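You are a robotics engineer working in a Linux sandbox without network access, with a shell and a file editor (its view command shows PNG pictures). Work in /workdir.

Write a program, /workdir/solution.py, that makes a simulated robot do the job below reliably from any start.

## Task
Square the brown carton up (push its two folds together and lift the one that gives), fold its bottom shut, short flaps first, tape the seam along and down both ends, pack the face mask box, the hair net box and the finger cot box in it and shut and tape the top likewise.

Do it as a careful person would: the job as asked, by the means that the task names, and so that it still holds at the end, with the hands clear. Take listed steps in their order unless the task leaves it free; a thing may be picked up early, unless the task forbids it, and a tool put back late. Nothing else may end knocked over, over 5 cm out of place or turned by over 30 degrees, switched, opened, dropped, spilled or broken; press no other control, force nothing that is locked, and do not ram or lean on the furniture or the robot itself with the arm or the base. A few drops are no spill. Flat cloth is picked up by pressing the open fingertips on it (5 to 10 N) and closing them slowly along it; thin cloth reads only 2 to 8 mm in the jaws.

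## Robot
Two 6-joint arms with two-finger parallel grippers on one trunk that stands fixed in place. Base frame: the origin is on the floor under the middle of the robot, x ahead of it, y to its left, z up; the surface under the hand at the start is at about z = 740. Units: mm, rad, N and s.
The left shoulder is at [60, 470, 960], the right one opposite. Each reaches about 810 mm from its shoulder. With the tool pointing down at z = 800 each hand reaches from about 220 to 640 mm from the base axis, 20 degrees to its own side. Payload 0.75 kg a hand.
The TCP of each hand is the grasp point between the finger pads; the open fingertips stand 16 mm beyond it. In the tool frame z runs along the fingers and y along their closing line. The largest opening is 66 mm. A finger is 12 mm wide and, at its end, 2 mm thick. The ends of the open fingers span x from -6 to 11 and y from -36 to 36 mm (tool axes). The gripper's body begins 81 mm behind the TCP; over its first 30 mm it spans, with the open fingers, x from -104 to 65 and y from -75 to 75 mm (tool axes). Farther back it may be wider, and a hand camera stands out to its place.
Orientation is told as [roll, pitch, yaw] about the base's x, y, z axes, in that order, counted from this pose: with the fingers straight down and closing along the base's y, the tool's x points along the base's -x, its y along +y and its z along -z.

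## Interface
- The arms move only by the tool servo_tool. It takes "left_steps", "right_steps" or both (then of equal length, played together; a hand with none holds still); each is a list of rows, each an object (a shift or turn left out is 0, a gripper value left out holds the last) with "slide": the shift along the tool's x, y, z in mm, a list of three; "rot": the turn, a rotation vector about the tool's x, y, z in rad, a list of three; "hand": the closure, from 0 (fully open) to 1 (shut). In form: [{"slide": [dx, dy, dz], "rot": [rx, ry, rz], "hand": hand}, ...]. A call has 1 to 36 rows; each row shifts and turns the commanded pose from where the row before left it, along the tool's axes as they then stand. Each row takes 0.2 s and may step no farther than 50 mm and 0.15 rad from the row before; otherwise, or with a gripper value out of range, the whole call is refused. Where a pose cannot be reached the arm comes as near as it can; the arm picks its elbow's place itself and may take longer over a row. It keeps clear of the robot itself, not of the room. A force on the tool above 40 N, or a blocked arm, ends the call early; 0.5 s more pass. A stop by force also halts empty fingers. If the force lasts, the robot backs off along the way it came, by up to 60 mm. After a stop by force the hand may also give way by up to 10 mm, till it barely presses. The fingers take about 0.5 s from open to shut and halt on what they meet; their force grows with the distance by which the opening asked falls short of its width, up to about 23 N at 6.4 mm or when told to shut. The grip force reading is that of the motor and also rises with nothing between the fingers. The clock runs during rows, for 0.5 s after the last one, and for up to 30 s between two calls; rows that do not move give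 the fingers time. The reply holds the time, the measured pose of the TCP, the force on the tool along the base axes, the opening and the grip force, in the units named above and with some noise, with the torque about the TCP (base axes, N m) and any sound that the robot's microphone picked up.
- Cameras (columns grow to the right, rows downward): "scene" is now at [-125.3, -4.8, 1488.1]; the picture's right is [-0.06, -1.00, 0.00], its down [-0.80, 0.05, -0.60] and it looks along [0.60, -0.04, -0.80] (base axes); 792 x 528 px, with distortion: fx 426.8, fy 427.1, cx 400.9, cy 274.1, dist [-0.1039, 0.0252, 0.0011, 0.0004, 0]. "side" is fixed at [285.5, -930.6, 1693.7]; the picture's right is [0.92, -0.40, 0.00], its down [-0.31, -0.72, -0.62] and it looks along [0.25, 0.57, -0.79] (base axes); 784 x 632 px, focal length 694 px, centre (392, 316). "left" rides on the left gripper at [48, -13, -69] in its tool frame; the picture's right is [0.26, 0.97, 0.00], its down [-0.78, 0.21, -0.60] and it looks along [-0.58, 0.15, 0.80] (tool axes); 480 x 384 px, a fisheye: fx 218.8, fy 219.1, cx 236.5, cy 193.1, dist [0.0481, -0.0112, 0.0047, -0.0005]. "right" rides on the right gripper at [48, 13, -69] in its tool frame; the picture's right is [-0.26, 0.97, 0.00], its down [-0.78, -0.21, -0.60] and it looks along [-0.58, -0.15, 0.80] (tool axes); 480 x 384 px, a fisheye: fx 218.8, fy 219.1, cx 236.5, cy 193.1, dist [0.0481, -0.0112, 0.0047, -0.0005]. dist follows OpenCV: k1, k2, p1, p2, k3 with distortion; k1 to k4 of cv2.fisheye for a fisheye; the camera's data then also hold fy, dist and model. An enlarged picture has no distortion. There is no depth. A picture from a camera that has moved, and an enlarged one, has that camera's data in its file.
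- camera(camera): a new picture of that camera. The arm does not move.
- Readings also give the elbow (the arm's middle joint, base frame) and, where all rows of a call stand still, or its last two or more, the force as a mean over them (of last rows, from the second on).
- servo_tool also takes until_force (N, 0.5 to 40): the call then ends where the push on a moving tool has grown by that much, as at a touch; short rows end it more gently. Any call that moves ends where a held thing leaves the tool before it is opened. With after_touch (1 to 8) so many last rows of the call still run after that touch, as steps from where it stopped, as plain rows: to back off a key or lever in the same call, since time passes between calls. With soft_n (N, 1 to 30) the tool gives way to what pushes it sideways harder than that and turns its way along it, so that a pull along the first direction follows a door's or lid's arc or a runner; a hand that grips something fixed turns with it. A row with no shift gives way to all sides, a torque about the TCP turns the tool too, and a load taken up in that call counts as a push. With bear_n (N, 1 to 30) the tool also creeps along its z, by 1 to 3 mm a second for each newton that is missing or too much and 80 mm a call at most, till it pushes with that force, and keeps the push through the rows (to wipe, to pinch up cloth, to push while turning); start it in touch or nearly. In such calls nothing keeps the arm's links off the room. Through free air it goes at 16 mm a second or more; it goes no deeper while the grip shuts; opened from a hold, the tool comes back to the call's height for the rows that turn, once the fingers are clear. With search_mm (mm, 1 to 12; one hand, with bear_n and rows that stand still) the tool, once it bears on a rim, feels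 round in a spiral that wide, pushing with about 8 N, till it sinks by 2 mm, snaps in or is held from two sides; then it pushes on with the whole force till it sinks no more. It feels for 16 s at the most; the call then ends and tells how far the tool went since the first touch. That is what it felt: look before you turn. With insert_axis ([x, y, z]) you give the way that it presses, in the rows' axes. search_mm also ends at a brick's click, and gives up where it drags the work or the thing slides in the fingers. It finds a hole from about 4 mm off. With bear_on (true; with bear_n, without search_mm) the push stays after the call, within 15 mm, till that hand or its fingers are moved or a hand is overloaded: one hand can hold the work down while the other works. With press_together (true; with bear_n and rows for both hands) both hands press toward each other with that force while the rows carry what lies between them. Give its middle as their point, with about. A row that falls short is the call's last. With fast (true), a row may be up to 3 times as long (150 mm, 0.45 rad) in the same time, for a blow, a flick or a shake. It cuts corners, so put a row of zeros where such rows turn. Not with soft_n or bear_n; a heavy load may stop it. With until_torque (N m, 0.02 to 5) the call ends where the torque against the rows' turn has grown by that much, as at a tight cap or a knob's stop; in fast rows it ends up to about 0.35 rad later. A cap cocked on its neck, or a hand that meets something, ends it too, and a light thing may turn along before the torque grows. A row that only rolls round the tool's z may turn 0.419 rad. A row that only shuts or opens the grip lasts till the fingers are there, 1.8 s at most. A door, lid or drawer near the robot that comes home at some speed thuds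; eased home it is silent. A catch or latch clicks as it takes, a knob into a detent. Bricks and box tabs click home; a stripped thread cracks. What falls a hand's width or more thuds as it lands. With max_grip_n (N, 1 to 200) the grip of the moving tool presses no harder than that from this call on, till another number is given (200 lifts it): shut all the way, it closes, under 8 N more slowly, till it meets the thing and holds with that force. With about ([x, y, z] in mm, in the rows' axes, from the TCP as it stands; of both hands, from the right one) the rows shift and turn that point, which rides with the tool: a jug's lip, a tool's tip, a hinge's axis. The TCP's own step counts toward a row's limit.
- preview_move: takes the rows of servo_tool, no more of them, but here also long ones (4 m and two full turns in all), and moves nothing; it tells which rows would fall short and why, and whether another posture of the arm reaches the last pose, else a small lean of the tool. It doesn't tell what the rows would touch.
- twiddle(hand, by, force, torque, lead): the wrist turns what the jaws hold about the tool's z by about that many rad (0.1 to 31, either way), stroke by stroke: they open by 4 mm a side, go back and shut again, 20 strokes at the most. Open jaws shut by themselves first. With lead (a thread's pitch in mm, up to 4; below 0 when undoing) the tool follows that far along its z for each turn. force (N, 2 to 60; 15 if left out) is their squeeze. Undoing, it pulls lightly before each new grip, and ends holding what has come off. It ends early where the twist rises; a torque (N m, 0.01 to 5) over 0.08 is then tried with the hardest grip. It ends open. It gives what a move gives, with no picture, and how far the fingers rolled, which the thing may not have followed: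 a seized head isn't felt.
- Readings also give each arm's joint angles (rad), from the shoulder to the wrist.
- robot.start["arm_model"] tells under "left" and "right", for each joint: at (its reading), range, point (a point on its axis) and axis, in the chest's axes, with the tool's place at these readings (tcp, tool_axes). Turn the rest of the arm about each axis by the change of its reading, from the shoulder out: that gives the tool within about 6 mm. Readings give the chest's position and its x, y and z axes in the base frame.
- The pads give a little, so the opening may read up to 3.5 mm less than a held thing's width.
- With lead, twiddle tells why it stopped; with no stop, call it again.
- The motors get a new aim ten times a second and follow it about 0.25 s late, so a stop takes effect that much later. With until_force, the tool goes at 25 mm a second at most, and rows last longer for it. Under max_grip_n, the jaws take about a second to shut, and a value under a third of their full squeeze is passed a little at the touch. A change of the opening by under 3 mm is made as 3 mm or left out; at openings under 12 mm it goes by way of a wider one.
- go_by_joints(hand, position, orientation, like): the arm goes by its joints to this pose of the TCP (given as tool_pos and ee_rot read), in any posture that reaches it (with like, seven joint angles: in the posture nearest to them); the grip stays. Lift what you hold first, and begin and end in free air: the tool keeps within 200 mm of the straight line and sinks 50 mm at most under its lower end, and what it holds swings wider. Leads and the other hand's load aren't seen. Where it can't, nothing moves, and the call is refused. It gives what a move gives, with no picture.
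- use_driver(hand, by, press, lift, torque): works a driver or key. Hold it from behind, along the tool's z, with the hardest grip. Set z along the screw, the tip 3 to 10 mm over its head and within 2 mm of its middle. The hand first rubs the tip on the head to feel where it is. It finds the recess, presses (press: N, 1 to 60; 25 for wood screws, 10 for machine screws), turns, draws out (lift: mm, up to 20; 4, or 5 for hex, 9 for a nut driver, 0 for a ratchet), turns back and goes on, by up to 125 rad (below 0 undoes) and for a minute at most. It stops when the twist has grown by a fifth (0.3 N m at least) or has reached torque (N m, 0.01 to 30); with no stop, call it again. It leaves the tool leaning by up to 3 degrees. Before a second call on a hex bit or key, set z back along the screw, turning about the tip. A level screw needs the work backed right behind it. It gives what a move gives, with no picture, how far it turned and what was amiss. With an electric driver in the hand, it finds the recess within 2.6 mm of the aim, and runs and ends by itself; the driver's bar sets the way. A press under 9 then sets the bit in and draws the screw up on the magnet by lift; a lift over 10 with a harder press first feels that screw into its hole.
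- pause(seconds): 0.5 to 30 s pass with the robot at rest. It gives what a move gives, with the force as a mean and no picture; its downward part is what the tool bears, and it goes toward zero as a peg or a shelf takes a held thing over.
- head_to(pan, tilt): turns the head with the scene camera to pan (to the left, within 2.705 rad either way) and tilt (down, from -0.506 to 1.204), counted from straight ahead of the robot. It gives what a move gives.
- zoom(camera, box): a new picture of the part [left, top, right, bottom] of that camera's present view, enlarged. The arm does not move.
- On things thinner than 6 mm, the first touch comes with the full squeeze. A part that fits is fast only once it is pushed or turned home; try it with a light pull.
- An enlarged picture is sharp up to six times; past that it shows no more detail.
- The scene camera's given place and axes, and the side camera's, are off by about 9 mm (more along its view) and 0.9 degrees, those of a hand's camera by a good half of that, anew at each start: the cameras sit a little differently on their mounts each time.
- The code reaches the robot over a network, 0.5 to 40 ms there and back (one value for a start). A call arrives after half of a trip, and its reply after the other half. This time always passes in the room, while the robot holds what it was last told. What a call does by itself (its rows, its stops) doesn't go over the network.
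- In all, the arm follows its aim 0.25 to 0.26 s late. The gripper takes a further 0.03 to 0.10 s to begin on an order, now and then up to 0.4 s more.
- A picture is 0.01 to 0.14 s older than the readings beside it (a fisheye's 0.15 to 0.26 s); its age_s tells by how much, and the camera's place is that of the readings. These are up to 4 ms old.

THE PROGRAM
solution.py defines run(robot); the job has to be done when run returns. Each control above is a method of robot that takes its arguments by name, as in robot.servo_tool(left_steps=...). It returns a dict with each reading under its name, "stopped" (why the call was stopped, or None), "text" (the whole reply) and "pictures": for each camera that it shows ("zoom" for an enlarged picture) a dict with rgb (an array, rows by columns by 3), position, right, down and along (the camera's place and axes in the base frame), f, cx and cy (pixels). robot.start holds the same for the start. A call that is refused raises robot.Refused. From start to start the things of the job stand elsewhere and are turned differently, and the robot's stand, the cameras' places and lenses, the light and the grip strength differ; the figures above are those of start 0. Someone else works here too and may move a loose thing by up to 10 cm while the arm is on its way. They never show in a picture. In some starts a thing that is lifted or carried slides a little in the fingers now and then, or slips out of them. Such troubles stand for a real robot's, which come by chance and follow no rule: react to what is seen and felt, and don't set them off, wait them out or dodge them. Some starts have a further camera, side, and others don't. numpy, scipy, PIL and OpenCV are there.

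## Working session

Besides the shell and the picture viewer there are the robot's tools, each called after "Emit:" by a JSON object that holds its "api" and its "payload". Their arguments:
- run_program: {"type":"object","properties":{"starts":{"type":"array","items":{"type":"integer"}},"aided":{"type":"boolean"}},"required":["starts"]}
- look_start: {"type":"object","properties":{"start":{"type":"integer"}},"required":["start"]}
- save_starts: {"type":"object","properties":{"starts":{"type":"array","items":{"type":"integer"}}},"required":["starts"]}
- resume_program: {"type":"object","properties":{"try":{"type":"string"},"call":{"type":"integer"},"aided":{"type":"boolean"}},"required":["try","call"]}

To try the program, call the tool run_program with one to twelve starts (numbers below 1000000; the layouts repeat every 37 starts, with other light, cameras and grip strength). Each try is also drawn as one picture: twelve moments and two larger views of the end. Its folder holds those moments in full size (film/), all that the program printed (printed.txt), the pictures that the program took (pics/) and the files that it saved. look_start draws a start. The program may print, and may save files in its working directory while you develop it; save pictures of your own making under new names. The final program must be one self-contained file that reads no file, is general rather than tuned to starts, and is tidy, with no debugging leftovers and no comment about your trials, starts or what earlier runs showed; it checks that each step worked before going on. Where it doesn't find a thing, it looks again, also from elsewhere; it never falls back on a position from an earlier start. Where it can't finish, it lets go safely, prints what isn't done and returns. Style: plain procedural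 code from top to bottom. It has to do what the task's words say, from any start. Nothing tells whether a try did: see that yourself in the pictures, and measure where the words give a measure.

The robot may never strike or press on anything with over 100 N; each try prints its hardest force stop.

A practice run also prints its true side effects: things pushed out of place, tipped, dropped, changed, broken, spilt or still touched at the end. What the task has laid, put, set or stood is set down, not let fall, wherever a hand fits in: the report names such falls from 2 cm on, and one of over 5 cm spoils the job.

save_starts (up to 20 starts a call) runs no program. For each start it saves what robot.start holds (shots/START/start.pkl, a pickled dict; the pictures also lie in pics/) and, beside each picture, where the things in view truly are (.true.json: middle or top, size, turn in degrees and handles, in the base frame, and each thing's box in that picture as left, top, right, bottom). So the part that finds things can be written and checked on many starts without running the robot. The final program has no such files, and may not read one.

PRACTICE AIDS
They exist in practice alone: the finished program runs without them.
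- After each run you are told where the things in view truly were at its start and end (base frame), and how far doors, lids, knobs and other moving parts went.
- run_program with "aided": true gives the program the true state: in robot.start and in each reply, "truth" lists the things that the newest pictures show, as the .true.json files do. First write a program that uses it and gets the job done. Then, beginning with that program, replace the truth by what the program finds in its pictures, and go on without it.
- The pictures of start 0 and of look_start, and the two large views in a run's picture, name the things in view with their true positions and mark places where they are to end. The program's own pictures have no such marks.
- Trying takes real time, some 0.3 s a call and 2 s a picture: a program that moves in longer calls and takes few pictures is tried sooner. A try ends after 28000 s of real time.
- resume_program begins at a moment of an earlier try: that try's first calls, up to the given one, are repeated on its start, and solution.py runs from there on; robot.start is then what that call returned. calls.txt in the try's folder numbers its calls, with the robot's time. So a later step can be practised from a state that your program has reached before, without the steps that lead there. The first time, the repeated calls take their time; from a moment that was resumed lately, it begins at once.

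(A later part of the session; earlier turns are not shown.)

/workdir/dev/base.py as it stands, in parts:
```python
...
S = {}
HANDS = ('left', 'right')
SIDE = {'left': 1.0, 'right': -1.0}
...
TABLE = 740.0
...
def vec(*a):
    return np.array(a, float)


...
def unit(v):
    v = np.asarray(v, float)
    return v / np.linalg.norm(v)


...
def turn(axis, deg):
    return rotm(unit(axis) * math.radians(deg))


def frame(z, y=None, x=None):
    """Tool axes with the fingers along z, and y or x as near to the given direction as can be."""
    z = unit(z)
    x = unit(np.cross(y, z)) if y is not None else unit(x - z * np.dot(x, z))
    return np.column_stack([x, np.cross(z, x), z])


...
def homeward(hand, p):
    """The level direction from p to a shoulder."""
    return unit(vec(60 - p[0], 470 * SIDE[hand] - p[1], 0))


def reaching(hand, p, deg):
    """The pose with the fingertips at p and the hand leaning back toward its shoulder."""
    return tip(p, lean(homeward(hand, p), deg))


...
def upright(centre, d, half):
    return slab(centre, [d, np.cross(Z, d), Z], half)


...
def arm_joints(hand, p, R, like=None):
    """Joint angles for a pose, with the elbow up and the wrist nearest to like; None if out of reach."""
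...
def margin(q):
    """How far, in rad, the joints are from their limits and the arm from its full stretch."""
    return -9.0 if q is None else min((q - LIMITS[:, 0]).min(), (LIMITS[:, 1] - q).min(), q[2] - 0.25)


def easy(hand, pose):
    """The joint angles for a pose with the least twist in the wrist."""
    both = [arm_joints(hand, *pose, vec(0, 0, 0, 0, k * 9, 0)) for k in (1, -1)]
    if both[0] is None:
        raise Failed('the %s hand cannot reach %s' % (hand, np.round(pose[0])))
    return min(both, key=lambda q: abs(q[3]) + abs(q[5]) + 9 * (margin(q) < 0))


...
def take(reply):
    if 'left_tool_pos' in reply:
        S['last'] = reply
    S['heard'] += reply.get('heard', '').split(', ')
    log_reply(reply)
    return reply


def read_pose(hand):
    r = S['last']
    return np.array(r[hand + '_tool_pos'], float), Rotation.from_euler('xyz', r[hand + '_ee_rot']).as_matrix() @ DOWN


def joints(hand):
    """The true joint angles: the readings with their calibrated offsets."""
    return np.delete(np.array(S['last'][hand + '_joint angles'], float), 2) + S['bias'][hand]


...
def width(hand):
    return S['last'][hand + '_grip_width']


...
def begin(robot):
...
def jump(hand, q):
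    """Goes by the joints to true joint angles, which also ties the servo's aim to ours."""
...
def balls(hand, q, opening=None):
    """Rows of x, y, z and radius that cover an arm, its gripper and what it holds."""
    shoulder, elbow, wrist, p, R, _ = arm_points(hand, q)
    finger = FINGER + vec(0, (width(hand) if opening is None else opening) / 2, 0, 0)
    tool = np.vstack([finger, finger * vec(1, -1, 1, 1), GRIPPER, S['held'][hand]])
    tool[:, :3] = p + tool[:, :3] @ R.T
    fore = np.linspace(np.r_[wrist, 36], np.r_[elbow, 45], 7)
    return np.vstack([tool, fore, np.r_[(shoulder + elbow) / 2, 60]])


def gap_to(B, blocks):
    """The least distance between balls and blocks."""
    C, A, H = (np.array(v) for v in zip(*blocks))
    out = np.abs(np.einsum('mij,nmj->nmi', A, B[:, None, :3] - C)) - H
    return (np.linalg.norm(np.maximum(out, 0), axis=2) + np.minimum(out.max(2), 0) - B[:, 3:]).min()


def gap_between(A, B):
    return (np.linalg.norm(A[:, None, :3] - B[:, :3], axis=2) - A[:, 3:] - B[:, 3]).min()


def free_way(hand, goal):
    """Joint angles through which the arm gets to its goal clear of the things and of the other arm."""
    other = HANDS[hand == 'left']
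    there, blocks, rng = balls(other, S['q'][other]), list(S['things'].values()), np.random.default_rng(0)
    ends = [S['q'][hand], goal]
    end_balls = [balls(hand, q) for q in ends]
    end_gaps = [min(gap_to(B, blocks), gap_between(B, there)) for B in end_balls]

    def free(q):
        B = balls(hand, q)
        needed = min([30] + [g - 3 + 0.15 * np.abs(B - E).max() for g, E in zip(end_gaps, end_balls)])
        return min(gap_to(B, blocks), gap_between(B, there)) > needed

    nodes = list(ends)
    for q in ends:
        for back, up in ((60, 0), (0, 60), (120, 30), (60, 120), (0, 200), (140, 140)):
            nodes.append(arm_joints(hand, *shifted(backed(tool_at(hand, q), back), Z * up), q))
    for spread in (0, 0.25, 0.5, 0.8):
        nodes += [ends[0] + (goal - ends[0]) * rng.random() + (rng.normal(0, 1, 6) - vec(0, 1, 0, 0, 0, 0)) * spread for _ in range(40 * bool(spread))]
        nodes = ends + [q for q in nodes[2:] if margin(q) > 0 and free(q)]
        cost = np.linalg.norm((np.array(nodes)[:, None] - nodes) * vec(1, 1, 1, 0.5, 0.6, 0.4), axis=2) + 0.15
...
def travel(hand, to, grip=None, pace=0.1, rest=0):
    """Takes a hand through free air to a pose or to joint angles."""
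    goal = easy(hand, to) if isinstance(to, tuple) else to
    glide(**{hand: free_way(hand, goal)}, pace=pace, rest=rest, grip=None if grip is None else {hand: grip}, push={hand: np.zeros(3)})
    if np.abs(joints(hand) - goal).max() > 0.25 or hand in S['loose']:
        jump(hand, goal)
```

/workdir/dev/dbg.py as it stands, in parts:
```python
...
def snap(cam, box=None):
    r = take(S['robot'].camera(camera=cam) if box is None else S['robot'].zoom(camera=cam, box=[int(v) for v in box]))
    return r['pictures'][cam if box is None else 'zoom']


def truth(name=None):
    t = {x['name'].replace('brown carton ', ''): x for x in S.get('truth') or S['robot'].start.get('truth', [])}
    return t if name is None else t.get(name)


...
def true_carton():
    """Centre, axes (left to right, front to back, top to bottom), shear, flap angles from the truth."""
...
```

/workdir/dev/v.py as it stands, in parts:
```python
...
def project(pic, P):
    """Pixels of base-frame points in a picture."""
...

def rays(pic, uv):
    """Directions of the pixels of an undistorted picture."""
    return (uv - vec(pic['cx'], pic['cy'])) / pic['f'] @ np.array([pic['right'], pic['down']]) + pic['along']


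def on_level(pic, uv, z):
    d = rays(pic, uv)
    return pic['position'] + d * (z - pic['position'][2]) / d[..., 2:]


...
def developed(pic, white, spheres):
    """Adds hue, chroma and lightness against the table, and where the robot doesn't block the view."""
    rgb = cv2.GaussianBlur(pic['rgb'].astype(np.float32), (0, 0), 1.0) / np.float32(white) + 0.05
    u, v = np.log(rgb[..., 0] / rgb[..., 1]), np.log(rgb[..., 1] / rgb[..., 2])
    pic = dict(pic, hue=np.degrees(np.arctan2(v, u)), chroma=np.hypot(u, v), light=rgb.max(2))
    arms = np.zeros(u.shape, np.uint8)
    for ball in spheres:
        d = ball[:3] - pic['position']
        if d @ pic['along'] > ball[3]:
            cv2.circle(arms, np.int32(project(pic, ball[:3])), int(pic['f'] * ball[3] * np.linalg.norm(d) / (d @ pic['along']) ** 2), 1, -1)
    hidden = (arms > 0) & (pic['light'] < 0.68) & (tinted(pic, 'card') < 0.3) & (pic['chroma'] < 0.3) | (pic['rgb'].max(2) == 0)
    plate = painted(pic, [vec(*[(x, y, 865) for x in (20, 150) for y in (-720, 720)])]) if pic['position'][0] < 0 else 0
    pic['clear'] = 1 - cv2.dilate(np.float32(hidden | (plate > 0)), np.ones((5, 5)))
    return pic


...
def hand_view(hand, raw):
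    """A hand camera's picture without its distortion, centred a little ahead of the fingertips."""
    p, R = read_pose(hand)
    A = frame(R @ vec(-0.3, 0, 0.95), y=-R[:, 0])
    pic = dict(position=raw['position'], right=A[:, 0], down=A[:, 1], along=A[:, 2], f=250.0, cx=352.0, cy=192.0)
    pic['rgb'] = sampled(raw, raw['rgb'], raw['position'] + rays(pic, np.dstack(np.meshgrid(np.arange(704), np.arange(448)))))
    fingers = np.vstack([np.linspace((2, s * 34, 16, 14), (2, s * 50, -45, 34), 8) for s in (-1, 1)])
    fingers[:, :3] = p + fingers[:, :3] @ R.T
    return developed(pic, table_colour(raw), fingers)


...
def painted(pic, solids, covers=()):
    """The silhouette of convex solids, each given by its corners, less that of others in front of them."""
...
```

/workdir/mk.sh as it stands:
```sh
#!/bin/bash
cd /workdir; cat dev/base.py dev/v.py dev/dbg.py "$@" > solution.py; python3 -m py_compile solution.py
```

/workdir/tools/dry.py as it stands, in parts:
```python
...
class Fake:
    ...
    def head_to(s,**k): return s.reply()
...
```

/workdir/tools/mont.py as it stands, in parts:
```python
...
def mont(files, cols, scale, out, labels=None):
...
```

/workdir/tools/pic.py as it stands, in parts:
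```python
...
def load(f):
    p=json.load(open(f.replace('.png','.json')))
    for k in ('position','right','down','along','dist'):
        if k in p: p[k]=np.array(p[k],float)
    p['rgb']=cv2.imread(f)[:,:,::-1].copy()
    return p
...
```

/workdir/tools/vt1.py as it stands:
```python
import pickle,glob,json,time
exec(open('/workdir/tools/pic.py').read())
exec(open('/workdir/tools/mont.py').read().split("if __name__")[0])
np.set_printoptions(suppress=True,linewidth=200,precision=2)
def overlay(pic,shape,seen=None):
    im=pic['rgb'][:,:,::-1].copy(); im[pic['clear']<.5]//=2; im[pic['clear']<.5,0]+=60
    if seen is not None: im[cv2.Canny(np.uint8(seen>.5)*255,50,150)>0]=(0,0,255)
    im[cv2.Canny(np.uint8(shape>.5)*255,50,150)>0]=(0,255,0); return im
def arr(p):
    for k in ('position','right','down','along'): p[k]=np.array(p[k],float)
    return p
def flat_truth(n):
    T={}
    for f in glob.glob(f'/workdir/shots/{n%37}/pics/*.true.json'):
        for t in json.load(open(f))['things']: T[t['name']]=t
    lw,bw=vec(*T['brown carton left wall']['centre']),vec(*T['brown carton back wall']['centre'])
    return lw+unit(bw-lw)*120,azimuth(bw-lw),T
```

```bash
cd /workdir && cat dev/s3.py dev/s4.py; cat /tmp/a.py; cat tools/pic.py tools/mont.py tools/dry.py; nproc
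```

```text
# ---------------------------------------------------------------- the tape gun

ROLLER, BALANCE, PIVOT = vec(105, -57, 0), vec(-60, -12, 0), vec(0, 0, 8)
GUN = vec((0, 0, 0, 62), (60, -40, 0, 36), (105, -50, 0, 30), (-70, -27, 0, 20))


def hold_gun(hub, axes):
    """Notes where the gun is in the right hand's own frame."""
    S['gun'] = hub, axes
    S['load']['right'], S['point']['right'] = (0.45, hub + axes @ BALANCE), hub + axes @ ROLLER
    S['held']['right'] = np.column_stack([hub + GUN[:, :3] @ axes.T, GUN[:, 3]])


def gripped_at(spot, deg):
    """The gun's place in the hand with the pads on a spot of the handle and the fingers at deg to it."""
    axes = lean(-X, 90 - deg).T
    return PIVOT - axes @ spot, axes


def over_gun(hub, u, spot, dip, deg):
    """The hand's pose when the gun, gripped so, points down by dip with its nose on the table."""
    v, nose = np.cross(Z, u), vec(117, 0, -29)
    G = turn(v, dip) @ np.column_stack([u, v, Z])
    return tip(hub + u * (117 - 1.2 * min(dip, 45)) - Z * 29 + G @ (spot - nose), lean(-u, 90 - deg - dip), PIVOT)


def take_gun(hub, u):
    """Lifts the gun by its handle so lightly that it swings nose down, then grips it hard."""
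    spot = vec(-110, -27, 1)
    at = over_gun(hub, u, spot, 0, 85)
    travel('right', backed(at, 90), grip=56)
    go('right', backed(at, 45))
    settle('right')
    go('right', at, step=10, rest=1)
    settle('right')
    jaws('right', 0, max_grip_n=8); note('gripped', ['right'])
    del S['things']['gun']
    hold_gun(*gripped_at(spot, 40))
    go('right', *[over_gun(hub, u, spot, dip, 85 - dip * 1.3) for dip in (15, 30, 45, 60, 75)], step=12)
    hold_gun(*gripped_at(spot - X * 14, -44))
    p, R = aim('right')
    go('right', (p + Z * 50, R), (p + Z * 50, lean(-u, 52)), step=12, spin=0.06, rest=2)
    jaws('right', 0, max_grip_n=200); note('hard', ['right'])
    find_held_gun()


def put_gun(hub, u):
    """Stands the gun on its nose where it lay and lowers it on its side."""
    origin, axes = S['gun']
    spot, deg = axes.T @ (PIVOT - origin), math.degrees(math.atan2(-axes[0, 0], axes[2, 0]))
    go('right', shifted(over_gun(hub, u, spot, 80, deg), Z * 90), shifted(over_gun(hub, u, spot, 66, deg), Z * 25), step=25, spin=0.08)
    go('right', over_gun(hub, u, spot, 66, deg), step=6); note('nose', ['right'])
    unload('right')
    go('right', *[over_gun(hub, u, spot, dip, np.interp(dip, (0, 66), (88, deg))) for dip in (55, 45, 30, 15, 5)], step=12, spin=0.08)
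    go('right', shifted(over_gun(hub, u, spot, 0, 88), -Z * 2), step=5, rest=2); note('laid', ['right'])
    jaws('right', 56)
    go('right', backed(aim('right'), 90), step=15)


def gun_at(c, e, s, h, dip):
    """The right hand's pose with the roller s along the seam and h above it, the handle leaning ahead by dip."""
    u, w = -Z * cos(dip) - e * sin(dip), np.cross(Z, e)
    G = np.column_stack([u, np.cross(w, u), w])
    R = G @ S['gun'][1].T
    return c + e * s + Z * (52.75 + h) - G @ ROLLER - R @ S['gun'][0], R


def stroke(c, e, start, end, dip, push, rips):
    """Rolls tape from start to end, and again with more force until enough of it was heard to rip off the roll."""
    off = -unit(vec(push @ e, push[2])) * 24
    S['heard'] = []
    for more in (1, 1.3, 1.6):
        go('right', gun_at(c, e, *(start + off), dip), step=12, rest=1); gnote(c, e, start + off)
        go('right', gun_at(c, e, *start, dip), step=6, rest=2, push=push * more); gnote(c, e, start)
        go('right', gun_at(c, e, *end, dip), step=4, rest=1); gnote(c, e, end)
        laid = ' '.join(S['heard']).split('snap')[-1].count('rip')
        go('right', gun_at(c, e, *(end + off), dip), step=8, push=NOTHING)
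        if laid >= rips:
            return
    raise Failed('the tape does not stick')


def brace(c, e):
    """Moves the left fingertips from the seam to the near corner of the back flap and presses there."""
    a = np.cross(Z, e)
    at = tip(c - e * 88 + a * 58 + Z * 55, lean(-e * cos(40) + a * sin(40), 50))
    go('left', shifted(aim('left'), Z * 30), step=8, push=NOTHING); note('L up')
    go('left', shifted(at, Z * 25), grip=32)
    settle('left')
    go('left', at, step=6, rest=2, push=-Z * 22); note('brace', ['left'])


def tape_seam(c, e):
    """Tacks the flaps with a short strip, then lays one strip up the left wall, along the seam and down the right wall."""
    def carry(*stations, **options):
        go('right', *[gun_at(c, e, *s) for s in stations], **{'step': 25, 'spin': 0.08, **options})

    carry((240, 50, 20), (-35, 55, 45), rest=2)
    find_held_gun()
    stroke(c, e, vec(-40, 4), vec(95, 4), 45, -Z * 5, 4)
    carry((60, 130, 30))
    brace(c, e)
    carry((-100, 70, 0), (-165, 45, -8), rest=2)
    find_held_gun()
    carry((-165, -30, -8), step=15)
    stroke(c, e, vec(-124, -32), vec(-124, -2), -8, e * 7.5, 2)
    carry((-155, -2, -8), (-150, 34, 0), step=12)
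    stroke(c, e, vec(-104, 11), vec(126, 11), 10, -Z * 5, 8)
    carry((130, 42, 30), (145, 42, 80), step=20, rest=2)
    find_held_gun()
    carry((160, 25, 80), step=12)
    stroke(c, e, vec(136, -2), vec(136, -38), 80, -e * 4, 2)
    carry((240, -10, 50), (260, 40, 20), step=20)
    go('left', shifted(aim('left'), Z * 40), step=10, push=NOTHING)

# ---------------------------------------------------------------- turning over and packing

def flip(c, e, c2, e2):
    """Turns the carton on its taped bottom: the right hand rolls it while it spins on the left fingertips."""
    def rolling(way):
        return lambda e, t: turn(e, way * 180 * (1 - t)) @ lean(e, 99 - 18 * t)

    S['things']['carton'] = upright(vec(*c[:2], TABLE), e, (126, 90, 190))
    move([aim('left')], [aim('right')], grip={'left': 0, 'right': 60})
    turn_over({'left': [lambda e, t: lean(-e, 82)], 'right': [rolling(-1), rolling(1)]}, c - Z * 24, e, c2 + Z * 24, e2, 915)
    S['things']['carton'] = upright(c2, e2, (126, 90, 140))


BOXES = {'face mask': vec(115, 52, 42), 'hair net': vec(105, 50, 38), 'finger cot': vec(90, 46, 34)}


def hold_box(hand, name, centre, axes):
    """Notes where a box is in a hand's own frame; axes has its length, width and height as columns."""
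    p, R = pose(hand)
    S['box'] = R.T @ (centre - p), R.T @ axes
    S['held'][hand] = np.array([np.r_[R.T @ (centre + axes[:, 0] * k * (BOXES[name][0] / 2 - 22) - p), 36] for k in (-1, 0, 1)])


def box_at(centre, axes):
    """The pose of the hand that has the box, for the box to be at a place."""
    R = axes @ S['box'][1].T
    return centre - R @ S['box'][0], R


def level(d):
    return np.column_stack([d, np.cross(Z, d), Z])


def pick_box(name):
    """Takes a box near one end with the left hand leaning outward, which leaves the other end to the right hand."""
    b, d = find_box(name)
    grips = [(b + n * 29 + Z * 4, lean(n, tilt), n) for tilt in (52, 45) for n in (d, -d)]
    tried = [slack('left', [shifted(g[:2], Z * up) for up in (90, 45, 0)]) for g in grips]
    k = int(np.argmax([min(t[0], 0.2) for t in tried])); print('left', k, np.round([t[0] for t in tried], 2))
    if tried[k][0] < 0.02:
        raise Failed('the %s box is out of reach' % name)
    at, n = grips[k][:2], grips[k][2]
    travel('left', tried[k][1], grip=66)
    go('left', shifted(at, Z * 45))
    settle('left')
    go('left', at, step=10, rest=1)
    settle('left')
    jaws('left', 0, max_grip_n=10); bnote('gripped', name, 'left')
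    del S['things'][name]
    hold_box('left', name, b, level(n))
    go('left', shifted(at, Z * 90), step=15); bnote('lifted', name, 'left')


def hand_over(name):
    centre, axes = vec(390, 10, 950), turn(X, 18) @ level(Y)
    at = centre + axes @ vec(-27, 0, 6), axes @ lean(X, 0)
    travel('left', box_at(centre, axes))
    travel('right', shifted(at, axes @ vec(-70, 0, 45)), grip=66)
    go('right', shifted(at, axes @ vec(-40, 0, 25)))
    settle(*HANDS); bnote('shown', name, 'left')
    go('right', at, step=10, rest=1)
    settle('right')
    jaws('right', 0, max_grip_n=10); bnote('both', name, 'right')
    hold_box('right', name, centre, axes)
    unload('left')
    jaws('left', 66)
    go('left', backed(aim('left'), 110), step=20); bnote('taken', name, 'right')


def stow(name, c, e, along, floor):
    """Lowers the box in the right hand into the carton, at along from its middle and on what is floor high."""
    n = e * np.sign(along)

    def at(s, z):
        return box_at(c + n * s + Z * (z + BOXES[name][2] / 2 - 45), level(n))

    travel('right', at(40, 215))
    go('right', at(40, 130), step=15)
    settle('right'); bnote('over', name, 'right')
    go('right', at(40, 100), at(abs(along), 90), at(abs(along), floor + 12), step=10); bnote('in', name, 'right')
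    go('right', at(abs(along), floor - 2), step=4, rest=1); bnote('down', name, 'right')
    jaws('right', 66)
    unload('right')
    go('right', at(abs(along), floor + 45), at(40, 130), at(40, 200), step=15); bnote('left', name, 'right')


def pack(c, e):
    for name, along, floor in (('face mask', -50, 0), ('hair net', -52, 42), ('finger cot', 63, 0)):
        pick_box(name)
        hand_over(name)
        stow(name, c, e, along, floor)
exec(open('/workdir/tools/vt1.py').read())
ims=[]
for n in (1,4,10,33):
    D=pickle.load(open(f'runs/078_start{n}/data.pkl','rb')); S.update(last=D['last'],held={h:np.zeros((0,4)) for h in HANDS},bias={h:np.zeros(6) for h in HANDS})
    white=table_colour(D['full']); sp=np.vstack([balls(h,joints(h)) for h in HANDS])+vec(0,0,0,22)
    t=time.time(); pic=developed(D['table'],white,sp); seen=tinted(pic,'card')-tinted(pic,'tape')
    draw=lambda x: painted(pic,lying_solids(*x))
    x=seek(pic,seen,draw,vec(420,-230,-90),750,range(-90,90,12)); t1=time.time()
    x2,W,bad=fit(pic,seen,draw,x,(30,30,8))
    c,az,_=flat_truth(n); print(n,x,x2,c,round(az,1),'%.3f'%bad,round(t1-t,2),round(time.time()-t1,2)); ims.append(overlay(pic,draw(x2),seen))
mont(ims,2,1,'view/m.png')
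import json, cv2, numpy as np, sys
sys.path.insert(0,'/workdir')
exec(open('/workdir/dev/base.py').read()+open('/workdir/dev/v.py').read())
def load(f):
    p=json.load(open(f.replace('.png','.json')))
    for k in ('position','right','down','along','dist'):
        if k in p: p[k]=np.array(p[k],float)
    p['rgb']=cv2.imread(f)[:,:,::-1].copy()
    return p
def rect(p,o,u,v,su,sv,res=0.4,grid=20):
    a=np.arange(su[0],su[1],res); b=np.arange(sv[1],sv[0],-res)
    P=np.asarray(o,float)+a[None,:,None]*np.asarray(u,float)+b[:,None,None]*np.asarray(v,float)
    m=project(p,P).astype(np.float32)
    im=cv2.remap(p['rgb'][:,:,::-1].copy(),m[...,0],m[...,1],cv2.INTER_CUBIC)
    if grid:
        ov=im.copy()
        for g in range(int(np.ceil(su[0]/grid))*grid,int(su[1]),grid):
            x=int((g-su[0])/res); cv2.line(ov,(x,0),(x,im.shape[0]),(0,255,0),1); cv2.putText(im,str(g),(x+2,12),0,0.35,(0,255,255),1); cv2.putText(ov,str(g),(x+2,12),0,0.35,(0,255,255),1)
        for g in range(int(np.ceil(sv[0]/grid))*grid,int(sv[1]),grid):
            y=int((sv[1]-g)/res); cv2.line(ov,(0,y),(im.shape[1],y),(0,255,0),1); cv2.putText(im,str(g),(2,y-2),0,0.35,(0,255,255),1); cv2.putText(ov,str(g),(2,y-2),0,0.35,(0,255,255),1)
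        im=cv2.addWeighted(im,0.7,ov,0.3,0)
    return im
import sys, cv2, numpy as np
def mont(files, cols, scale, out, labels=None):
    ims=[]
    for i,f in enumerate(files):
        im=cv2.imread(f) if isinstance(f,str) else f
        if im is None: im=np.zeros((100,100,3),np.uint8)
        im=cv2.resize(im,None,fx=scale,fy=scale,interpolation=cv2.INTER_AREA if scale<1 else cv2.INTER_CUBIC)
        lab=labels[i] if labels else (f if isinstance(f,str) else str(i))
        cv2.putText(im,lab[-40:],(3,14),0,0.45,(0,255,255),1)
        ims.append(im)
    h=max(i.shape[0] for i in ims); w=max(i.shape[1] for i in ims)
    rows=(len(ims)+cols-1)//cols
    M=np.zeros((rows*h,cols*w,3),np.uint8)
    for k,i in enumerate(ims):
        M[(k//cols)*h:(k//cols)*h+i.shape[0],(k%cols)*w:(k%cols)*w+i.shape[1]]=i
    cv2.imwrite(out,M)
if __name__=='__main__':
    mont(sys.argv[4:],int(sys.argv[2]),float(sys.argv[3]),sys.argv[1])
"""Kinematic dry run of solution.py: dry.py START | dry.py RUN CALL"""
import sys,pickle,glob,io,contextlib,os,traceback,numpy as np
from scipy.spatial.transform import Rotation
N={'DRY':1}; exec(compile(open('/workdir/solution.py').read(),'solution.py','exec'),N)
os.chdir('/tmp')
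class Fake:
    Refused=ValueError
    def __init__(s):
        s.truth=[]
        if len(sys.argv)>2:
            run=glob.glob('/workdir/runs/'+sys.argv[1]+'*')[0]; n=int(run.split('start')[-1])%37
            for l in pickle.load(open(run+'/log.pkl','rb')):
                if 'left_tool_pos' in l[0]: s.start=l[0]
                if l[0].get('truth'): s.truth=l[0]['truth']
                if pickle.loads(l[2])['n']==int(sys.argv[2]): break
            s.pics=pickle.load(open(f'/workdir/shots/{n}/start.pkl','rb'))['pictures']; s.sent=dict(pickle.loads(l[2])['sent'])
        else:
            s.start=pickle.load(open(f'/workdir/shots/{int(sys.argv[1])%37}/start.pkl','rb')); s.pics=s.start['pictures']; s.sent=None
            import json
            T={}
            for f in glob.glob(f'/workdir/shots/{int(sys.argv[1])%37}/pics/*.true.json'):
                for t in json.load(open(f))['things']: T[t['name']]=t
            s.truth=s.start['truth']=list(T.values())
        s.r={k:v for k,v in s.start.items() if k!='pictures'}; s.n=0; s.t=0; s.warned=set()
        if s.sent is None: s.sent={h:(np.array(s.r[h+'_tool_pos']),Rotation.from_euler('xyz',s.r[h+'_ee_rot']).as_matrix()@N['DOWN']) for h in N['HANDS']}
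    def reply(s,**k): s.n+=1; return dict(s.r,stopped=None,truth=s.truth,heard=', '.join(['rip']*9),**k)
    def warn(s,m):
        if (s.n,m[:12]) not in s.warned: s.warned.add((s.n,m[:12])); print('DRY call',N['S'].get('n',0)+1,m,file=sys.stderr)
    def clash(s,h,q):
        S=N['S']; q=q+S['bias'][h]+N['sag'](h,q); p,R=N['tool_at'](h,q); w=s.r[h+'_grip_width']/2
        parts={'finger':[(x,y*(w+t),z) for x,t,z in ((-3,2,16),(8,2,16),(-15,25,-35),(20,25,-35),(-26,10,-55),(30,10,-55)) for y in(-1,1)],
          'rail':[(x,y,z) for x in(-20,20) for y in(-75,0,75) for z in(-81,-106)],'bracket':[(x,y,z) for x in(-70,-112) for y in(-21,21) for z in(-100,-140)],
          'cam':[(65,y,z) for y in(-28,28) for z in(-75,-97)],'wrist':[(x,y,-200) for x in(-35,35) for y in(-35,35)]}
        for n,P in parts.items():
            P=p+np.array(P,float)@R.T
            if P[:,2].min()<(725 if n=='finger' else 742): s.warn('%s %s table %.0f'%(h[0],n,P[:,2].min()))
            for t in s.truth:
                if t['name'].endswith(' box') and t['centre'][2]<770:
                    d=P-np.array(t['centre']); a=np.radians(t.get('yaw',t.get('turn',0))); u=d[:,0]*np.cos(a)+d[:,1]*np.sin(a); v=-d[:,0]*np.sin(a)+d[:,1]*np.cos(a)
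                    if ((abs(u)<58)&(abs(v)<26)&(d[:,2]<21)).any(): s.warn('%s %s box'%(h[0],n))
    def servo_tool(s,**k):
        for h in N['HANDS']:
            rows=k.get(h+'_steps',[])
            for row in rows:
                p,R=s.sent[h]; p=p+R@np.array(row.get('slide',[0,0,0])); R=R@N['rotm'](row.get('rot',[0,0,0])); s.sent[h]=(p,R)
                q0=np.delete(s.r[h+'_joint angles'],2); q=N['arm_joints'](h,p,R,q0)
                if q is None: s.warn(h+' reach'); continue
                if (q<N['LIMITS'][:,0]).any() or (q>N['LIMITS'][:,1]).any(): s.warn(h+' limit %s'%q.round(2))
                if np.abs(q-q0).max()>.45: s.warn(h+' jump %s %s'%(q0.round(2),q.round(2)))
                s.r[h+'_joint angles']=list(np.insert(q,2,0)); s.r[h+'_tool_pos']=list(p); s.r[h+'_ee_rot']=list(Rotation.from_matrix(R@N['DOWN']).as_euler('xyz'))
                if 'hand' in row: s.r[h+'_grip_width']=66*(1-row['hand'])
                s.clash(h,q)
        s.t+=.5+.2*max(len(k.get(h+'_steps',[])) for h in N['HANDS'])
        return s.reply()
    def go_by_joints(s,hand,position,orientation,like):
        s.sent[hand]=(np.array(position),Rotation.from_euler('xyz',orientation).as_matrix()@N['DOWN']); s.r[hand+'_joint angles']=like
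        return s.servo_tool(**{hand+'_steps':[{}]})
    def camera(s,camera): return s.reply(pictures={camera:s.pics[camera]})
    def zoom(s,camera,box): return s.reply(pictures={'zoom':s.pics[camera]})
    def pause(s,**k): return s.reply()
    def head_to(s,**k): return s.reply()
f=Fake()
try:
    out=io.StringIO()
    with contextlib.redirect_stdout(out): N['run'](f)
    [print(l) for l in out.getvalue().replace('['+', '.join(['rip']*9)+']','').splitlines() if l.startswith(('FAILED','left','right','#'))]
    print('dry ok',f.n,'calls %.0f s'%f.t)
except Exception: print(''.join(traceback.format_exc().splitlines(True)[-9:])[-900:])
2
```

```bash
cd /workdir && ls runs | tail -12; ls runs/078_start1 runs/078_start1/pics | head -60; cat > /tmp/a.py <<'E'
exec(open('/workdir/tools/vt1.py').read())
for n in (1,4,10,33):
    D=pickle.load(open(f'runs/078_start{n}/data.pkl','rb'))
    print(n,len(D['wrist']),[ (w[0][0], w[4]['rgb'].shape, round(w[4]['f'])) for w in D['wrist']][:2])
D=pickle.load(open(f'runs/078_start1/data.pkl','rb'))
mont([w[4]['rgb'][:,:,::-1].copy() for w in D['wrist']],5,.62,'view/m.png')
print({k:v for k,v in D['wrist'][0][5].items() if k!='rgb'})
E
python3 /tmp/a.py
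```

```text
074_start11
075_start11
076_start11
077_start11
078_start1
078_start10
078_start17
078_start25
078_start3
078_start33
078_start35
078_start4
runs/078_start1:
calls.txt
data.pkl
film
film.png
log.pkl
pics
printed.txt
solution.py

runs/078_start1/pics:
000_left.json
000_left.png
000_right.json
000_right.png
000_scene.json
000_scene.png
000_side.json
000_side.png
007_scene.json
007_scene.png
008_zoom.json
008_zoom.png
009_zoom.json
009_zoom.png
010_zoom.json
010_zoom.png
011_zoom.json
011_zoom.png
014_zoom.json
014_zoom.png
015_left.json
015_left.png
017_zoom.json
017_zoom.png
020_zoom.json
020_zoom.png
023_zoom.json
023_zoom.png
025_zoom.json
025_zoom.png
028_zoom.json
028_zoom.png
030_zoom.json
030_zoom.png
033_zoom.json
033_zoom.png
035_zoom.json
035_zoom.png
038_zoom.json
038_zoom.png
041_zoom.json
041_zoom.png
044_zoom.json
044_zoom.png
045_right.json
045_right.png
047_zoom.json
047_zoom.png
050_zoom.json
1 20 [('l', (480, 480, 3), 112), ('l', (480, 480, 3), 112)]
4 20 [('l', (480, 480, 3), 112), ('l', (480, 480, 3), 112)]
10 20 [('l', (480, 480, 3), 112), ('l', (480, 480, 3), 112)]
33 20 [('l', (480, 480, 3), 112), ('l', (480, 480, 3), 112)]
{'position': array([ 336.5,   92.5, 1012.5]), 'right': array([0.97, 0.25, 0.01]), 'down': array([ 0.04, -0.21,  0.98]), 'along': array([ 0.24, -0.95, -0.21]), 'f': 218.8, 'cx': 236.5, 'cy': 193.1, 'fy': 219.1, 'dist': array([ 0.05, -0.01,  0.  , -0.  ]), 'model': 'fisheye', 'age_s': 0.185}
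```

View /workdir/view/m.png

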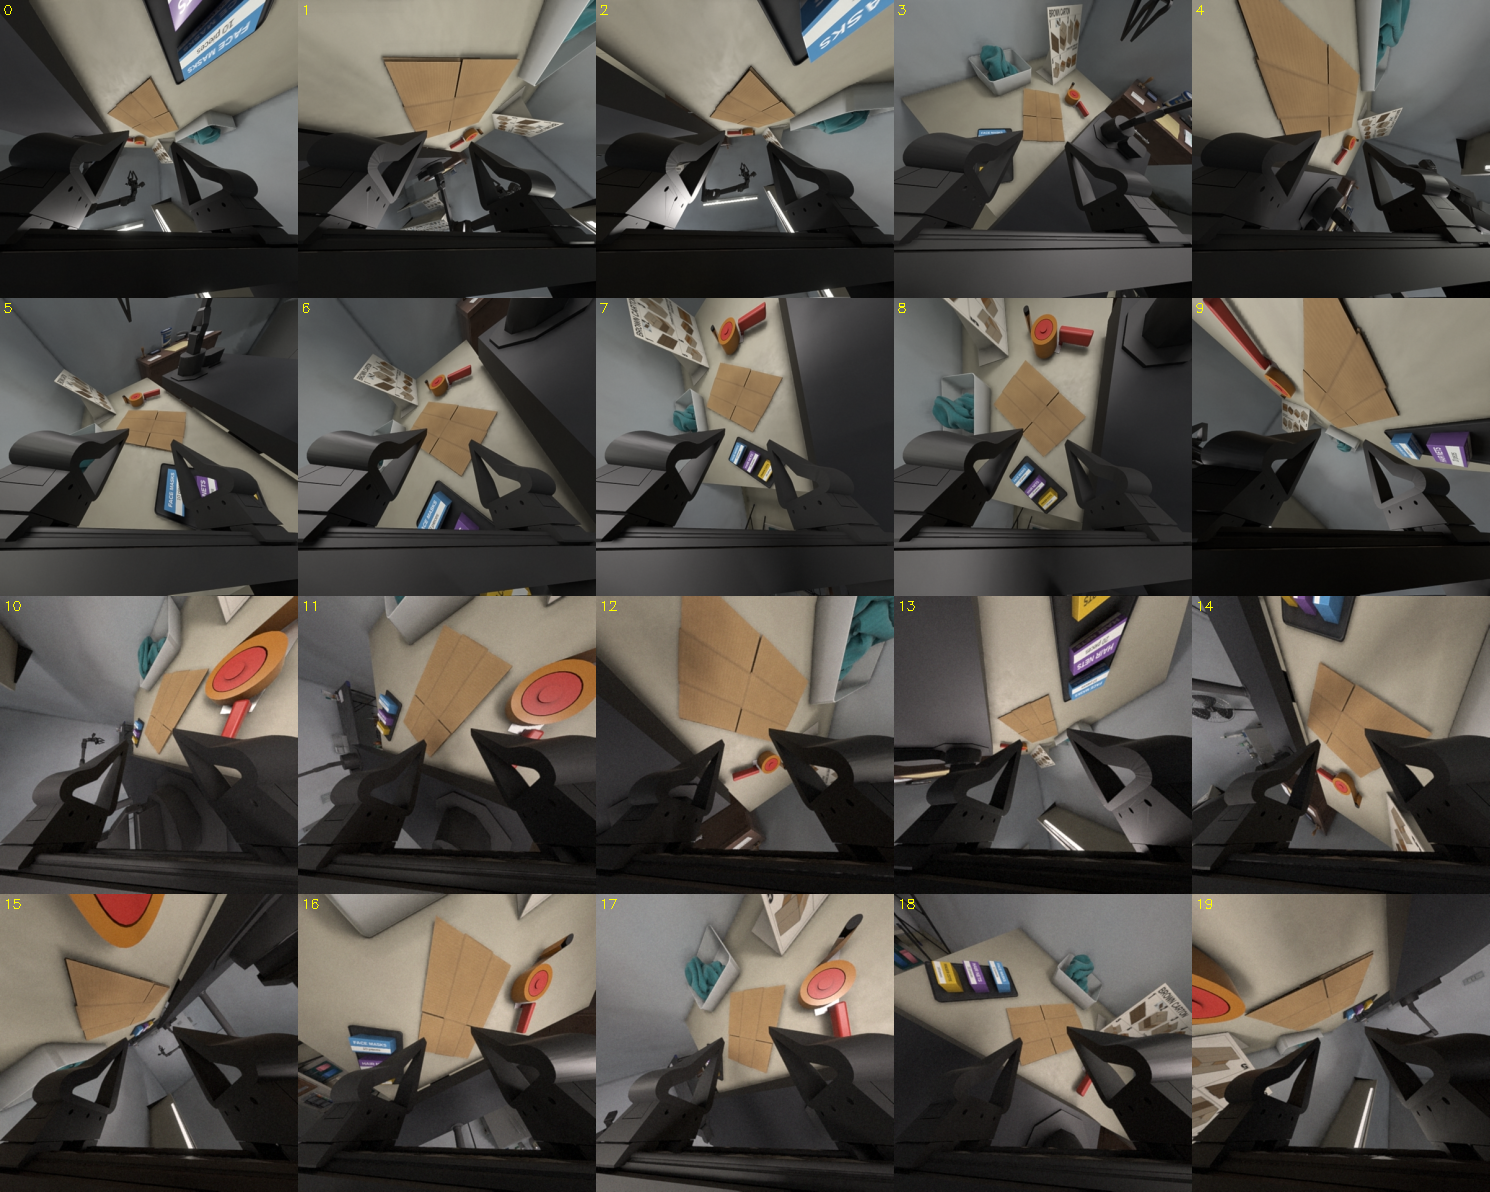

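```bash
cd /workdir && python3 - <<'E'
s=open('dev/base.py').read()
s=s.replace('''def free_way(hand, goal):
    """Joint angles through which the arm gets to its goal clear of the things and of the other arm."""
    other = HANDS[hand == 'left']
    there, blocks, rng = balls(other, S['q'][other]), list(S['things'].values()), np.random.default_rng(0)
    ends = [S['q'][hand], goal]
    end_balls = [balls(hand, q) for q in ends]
    end_gaps = [min(gap_to(B, blocks), gap_between(B, there)) for B in end_balls]

    def free(q):
        B = balls(hand, q)
        needed = min([30] + [g - 3 + 0.15 * np.abs(B - E).max() for g, E in zip(end_gaps, end_balls)])
        return min(gap_to(B, blocks), gap_between(B, there)) > needed
''','''def clearance(B, there):
    """How far an arm's balls are from the things, from the other arm's balls, and its hand from its own shoulder."""
    return min(gap_to(B, list(S['things'].values())), gap_between(B, there), gap_between(B[:-10], B[-3:]))


def free_way(hand, goal):
    """Joint angles through which the arm gets to its goal clear of the things and of the other arm."""
    other = HANDS[hand == 'left']
    there, rng = balls(other, S['q'][other]), np.random.default_rng(0)
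    ends = [S['q'][hand], goal]
    end_balls = [balls(hand, q) for q in ends]
    end_gaps = [clearance(B, there) for B in end_balls]

    def free(q):
        B = balls(hand, q)
        return clearance(B, there) > min([30] + [g - 3 + 0.15 * np.abs(B - E).max() for g, E in zip(end_gaps, end_balls)])
''')
s=s.replace('''    return np.vstack([tool, fore, np.r_[(shoulder + elbow) / 2, 60]])''','''    return np.vstack([tool, fore, np.linspace(np.r_[shoulder * 0.4 + elbow * 0.6, 50], np.r_[shoulder - Z * 10, 65], 3)])''')
open('dev/base.py','w').write(s)
s=open('dev/v.py').read()
s=s.replace('''    plate = painted(pic, [vec(*[(x, y, 865) for x in (20, 150) for y in (-720, 720)])]) if pic['position'][0] < 0 else 0
    pic['clear'] = 1 - cv2.dilate(np.float32(hidden | (plate > 0)), np.ones((5, 5)))''','''    stand = on_level(pic, pixels(*u.shape), 865)[..., 0] < 152 + 25 * (pic['position'][0] > 0)
    pic['clear'] = 1 - cv2.dilate(np.float32(hidden | stand), np.ones((5, 5)))''')
s=s.replace('''def rays(pic, uv):''','''def pixels(rows, columns):
    return np.dstack(np.meshgrid(np.arange(columns), np.arange(rows)))


def rays(pic, uv):''')
s=s.replace("np.dstack(np.meshgrid(np.arange(704), np.arange(448)))","pixels(448, 704)")
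open('dev/v.py','w').write(s)
E
cat > dev/c1.py <<'E'

def viewpoints(hand, c, count):
    """Joint angles, as unlike each other as can be, from which a hand's camera sees the flat carton."""
    other = HANDS[hand == 'left']
    rng, there, found = np.random.default_rng(1), balls(other, S['q'][other]), []
    for _ in range(4000):
        camera = c + unit(rng.normal(0, 1, 3) + Z * 1.3 + homeward(hand, c) * 0.4) * rng.uniform(330, 480)
        R = frame(c - camera, y=rng.normal(0, 1, 3)) @ turn(Y, 10)
        q = arm_joints(hand, camera - R @ vec(48, 0, -69), R)
        if margin(q) > 0.15 and q[4] > 0.4 and abs(q[3]) < 1.5 and abs(q[5]) < 2.2 and camera[2] > TABLE + 240 and camera[0] > 200:
            if clearance(balls(hand, q), there) > 60:
                found.append(q)
    found, chosen = np.array(found), [S['q'][hand]]
    print('#', hand, len(found))
    for _ in range(count):
        chosen.append(found[np.linalg.norm((found[:, None] - chosen) * vec(3, 2, 2, 1.5, 2, 0.7), axis=2).min(1).argmax()])
    way = [chosen.pop(0)]
    while chosen:
        way.append(chosen.pop(int(np.argmin([np.abs(q - way[-1]).max() for q in chosen]))))
    return way[1:]


def park(hand):
    travel(hand, reaching(hand, vec(340, 560 * SIDE[hand], 1060), 0), rest=1)


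def test(robot):
    begin(robot)
    S['things']['clutter'] = upright((450, 0, TABLE), X, (300, 900, 70))
    for h in HANDS:
        jump(h, joints(h))
    for h in HANDS:
        park(h)
    take(robot.head_to(pan=-0.17, tilt=0.9))
    full = snap('scene')
    D = {'full': full, 'truth': truth(), 'last': {k: v for k, v in S['last'].items() if k != 'pictures'}, 'wrist': []}
    c = true_carton()[0] * vec(1, 1, 0) + Z * TABLE

    def zoomed(P):
        u = project(full, P)
        lo, hi = np.maximum(u.min(0), 0), np.minimum(u.max(0), (792, 528))
        return snap('scene', [*lo, *hi])

    def around(p, r):
        return vec(*[p + vec(i * r, j * r, k) for i in (-1, 1) for j in (-1, 1) for k in (0, 60)])

    D['table'] = zoomed(vec(*[(x, y, z) for x in (170, 720) for y in (-800, 420) for z in (740, 800)]))
    D['carton'] = zoomed(around(c, 230))
    if 'DRY' not in globals():
        D['tray'] = zoomed(around(vec(*truth('hair net box')['centre'][:2], TABLE), 170))
        D['gun'] = zoomed(around(vec(*truth('red tape gun')['centre'][:2], TABLE), 180))
    for h in HANDS:
        for k, q in enumerate(viewpoints(h, c, 10)):
            travel(h, q, rest=3)
            pic = snap(h)
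            D['wrist'].append((h, joints(h), read_pose(h), width(h), pic))
        park(h)
        D['after_' + h] = zoomed(around(c, 230))
    D['truth2'] = truth()
    pickle.dump(D, open('data.pkl', 'wb'))
E
./mk.sh dev/c1.py && for n in 0 2 3 5 6 17 25 35 8 9; do python3 tools/dry.py $n 2>&1 | tr '\n' ' '; echo; done
python3 - <<'E'
import pickle,glob,numpy as np
for f in glob.glob('/workdir/runs/078*/data.pkl'):
    D=pickle.load(open(f,'rb')); a,b=D['truth'],D['truth2']
    print(f,[(k,np.round(np.array(b[k]['centre'])-a[k]['centre'])) for k in a if k in b and np.abs(np.array(b[k]['centre'])-a[k]['centre']).max()>2])
E
```

```text
FAILED no free way for the left arm dry ok 2 calls 1 s 
FAILED no free way for the left arm dry ok 2 calls 1 s 
FAILED no free way for the left arm dry ok 2 calls 1 s 
FAILED no free way for the left arm dry ok 2 calls 1 s 
FAILED no free way for the left arm dry ok 2 calls 1 s 
FAILED no free way for the left arm dry ok 2 calls 1 s 
FAILED no free way for the left arm dry ok 2 calls 1 s 
FAILED no free way for the left arm dry ok 2 calls 1 s 
FAILED no free way for the left arm dry ok 2 calls 1 s 
FAILED no free way for the left arm dry ok 2 calls 1 s Traceback (most recent call last):
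  File "<stdin>", line 4, in <module>
KeyError: 'centre'
```

```bash
cd /workdir && cat > /tmp/a.py <<'E'
exec(open('/workdir/tools/vt1.py').read())
st=pickle.load(open('shots/0/start.pkl','rb'))
class R: start=st
def log_reply(r): pass
begin(R)
for q in (S['q']['left'], easy('left',reaching('left', vec(340, 560, 1060), 0))):
    B=balls('left',q); print(q,len(B),[round(gap_between(B[:-10],B[k:k+1])) for k in (-3,-2)],gap_between(B[:-10],B[-1:]),gap_to(B,list(S['things'].values())),[round(gap_to(B[-1:],[t])) for t in S['things'].values()])
E
python3 /tmp/a.py
python3 - <<'E'
import pickle,glob,numpy as np
for f in glob.glob('/workdir/runs/078*/data.pkl'):
    D=pickle.load(open(f,'rb')); a,b=D['truth'],D['truth2']
    print(f,[(k,np.round(np.array(b[k]['centre'])-a[k]['centre'])) for k in a if k in b and 'centre' in a[k] and np.abs(np.array(b[k]['centre'])-a[k]['centre']).max()>2])
E
```

```text
[0.87 0.08 1.46 0.   1.62 0.87] 28 [220, 249] 291.23705194746157 20.0 [145, 20, 331, 589]
[-0.31 -0.21  1.74 -0.    1.6  -0.  ] 28 [183, 199] 242.51115107792253 20.0 [145, 20, 331, 589]
/workdir/runs/078_start4/data.pkl []
/workdir/runs/078_start1/data.pkl []
/workdir/runs/078_start33/data.pkl []
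/workdir/runs/078_start10/data.pkl []
```

```bash
cd /workdir && sed -i "s/return min(gap_to(B, list(S\['things'\].values())), gap_between(B, there)/return min(gap_to(B[:-2], list(S['things'].values())), gap_between(B, there)/" dev/base.py && ./mk.sh dev/c1.py && for n in 0 2 3 5 6 17 25 35 8 9; do python3 tools/dry.py $n 2>&1 | tr '\n' ' '; echo; done
```

```text
# left 335 # right 955 dry ok 53 calls 106 s 
# left 388 # right 920 dry ok 54 calls 107 s 
# left 224 # right 699 dry ok 54 calls 99 s 
# left 90 # right 1098 dry ok 54 calls 116 s 
# left 209 # right 956 dry ok 54 calls 100 s 
# left 103 # right 1061 dry ok 53 calls 99 s 
# left 504 # right 825 dry ok 54 calls 107 s 
# left 347 # right 844 dry ok 53 calls 99 s 
# left 297 # right 992 dry ok 55 calls 119 s 
# left 245 # right 884 dry ok 53 calls 101 s 
```

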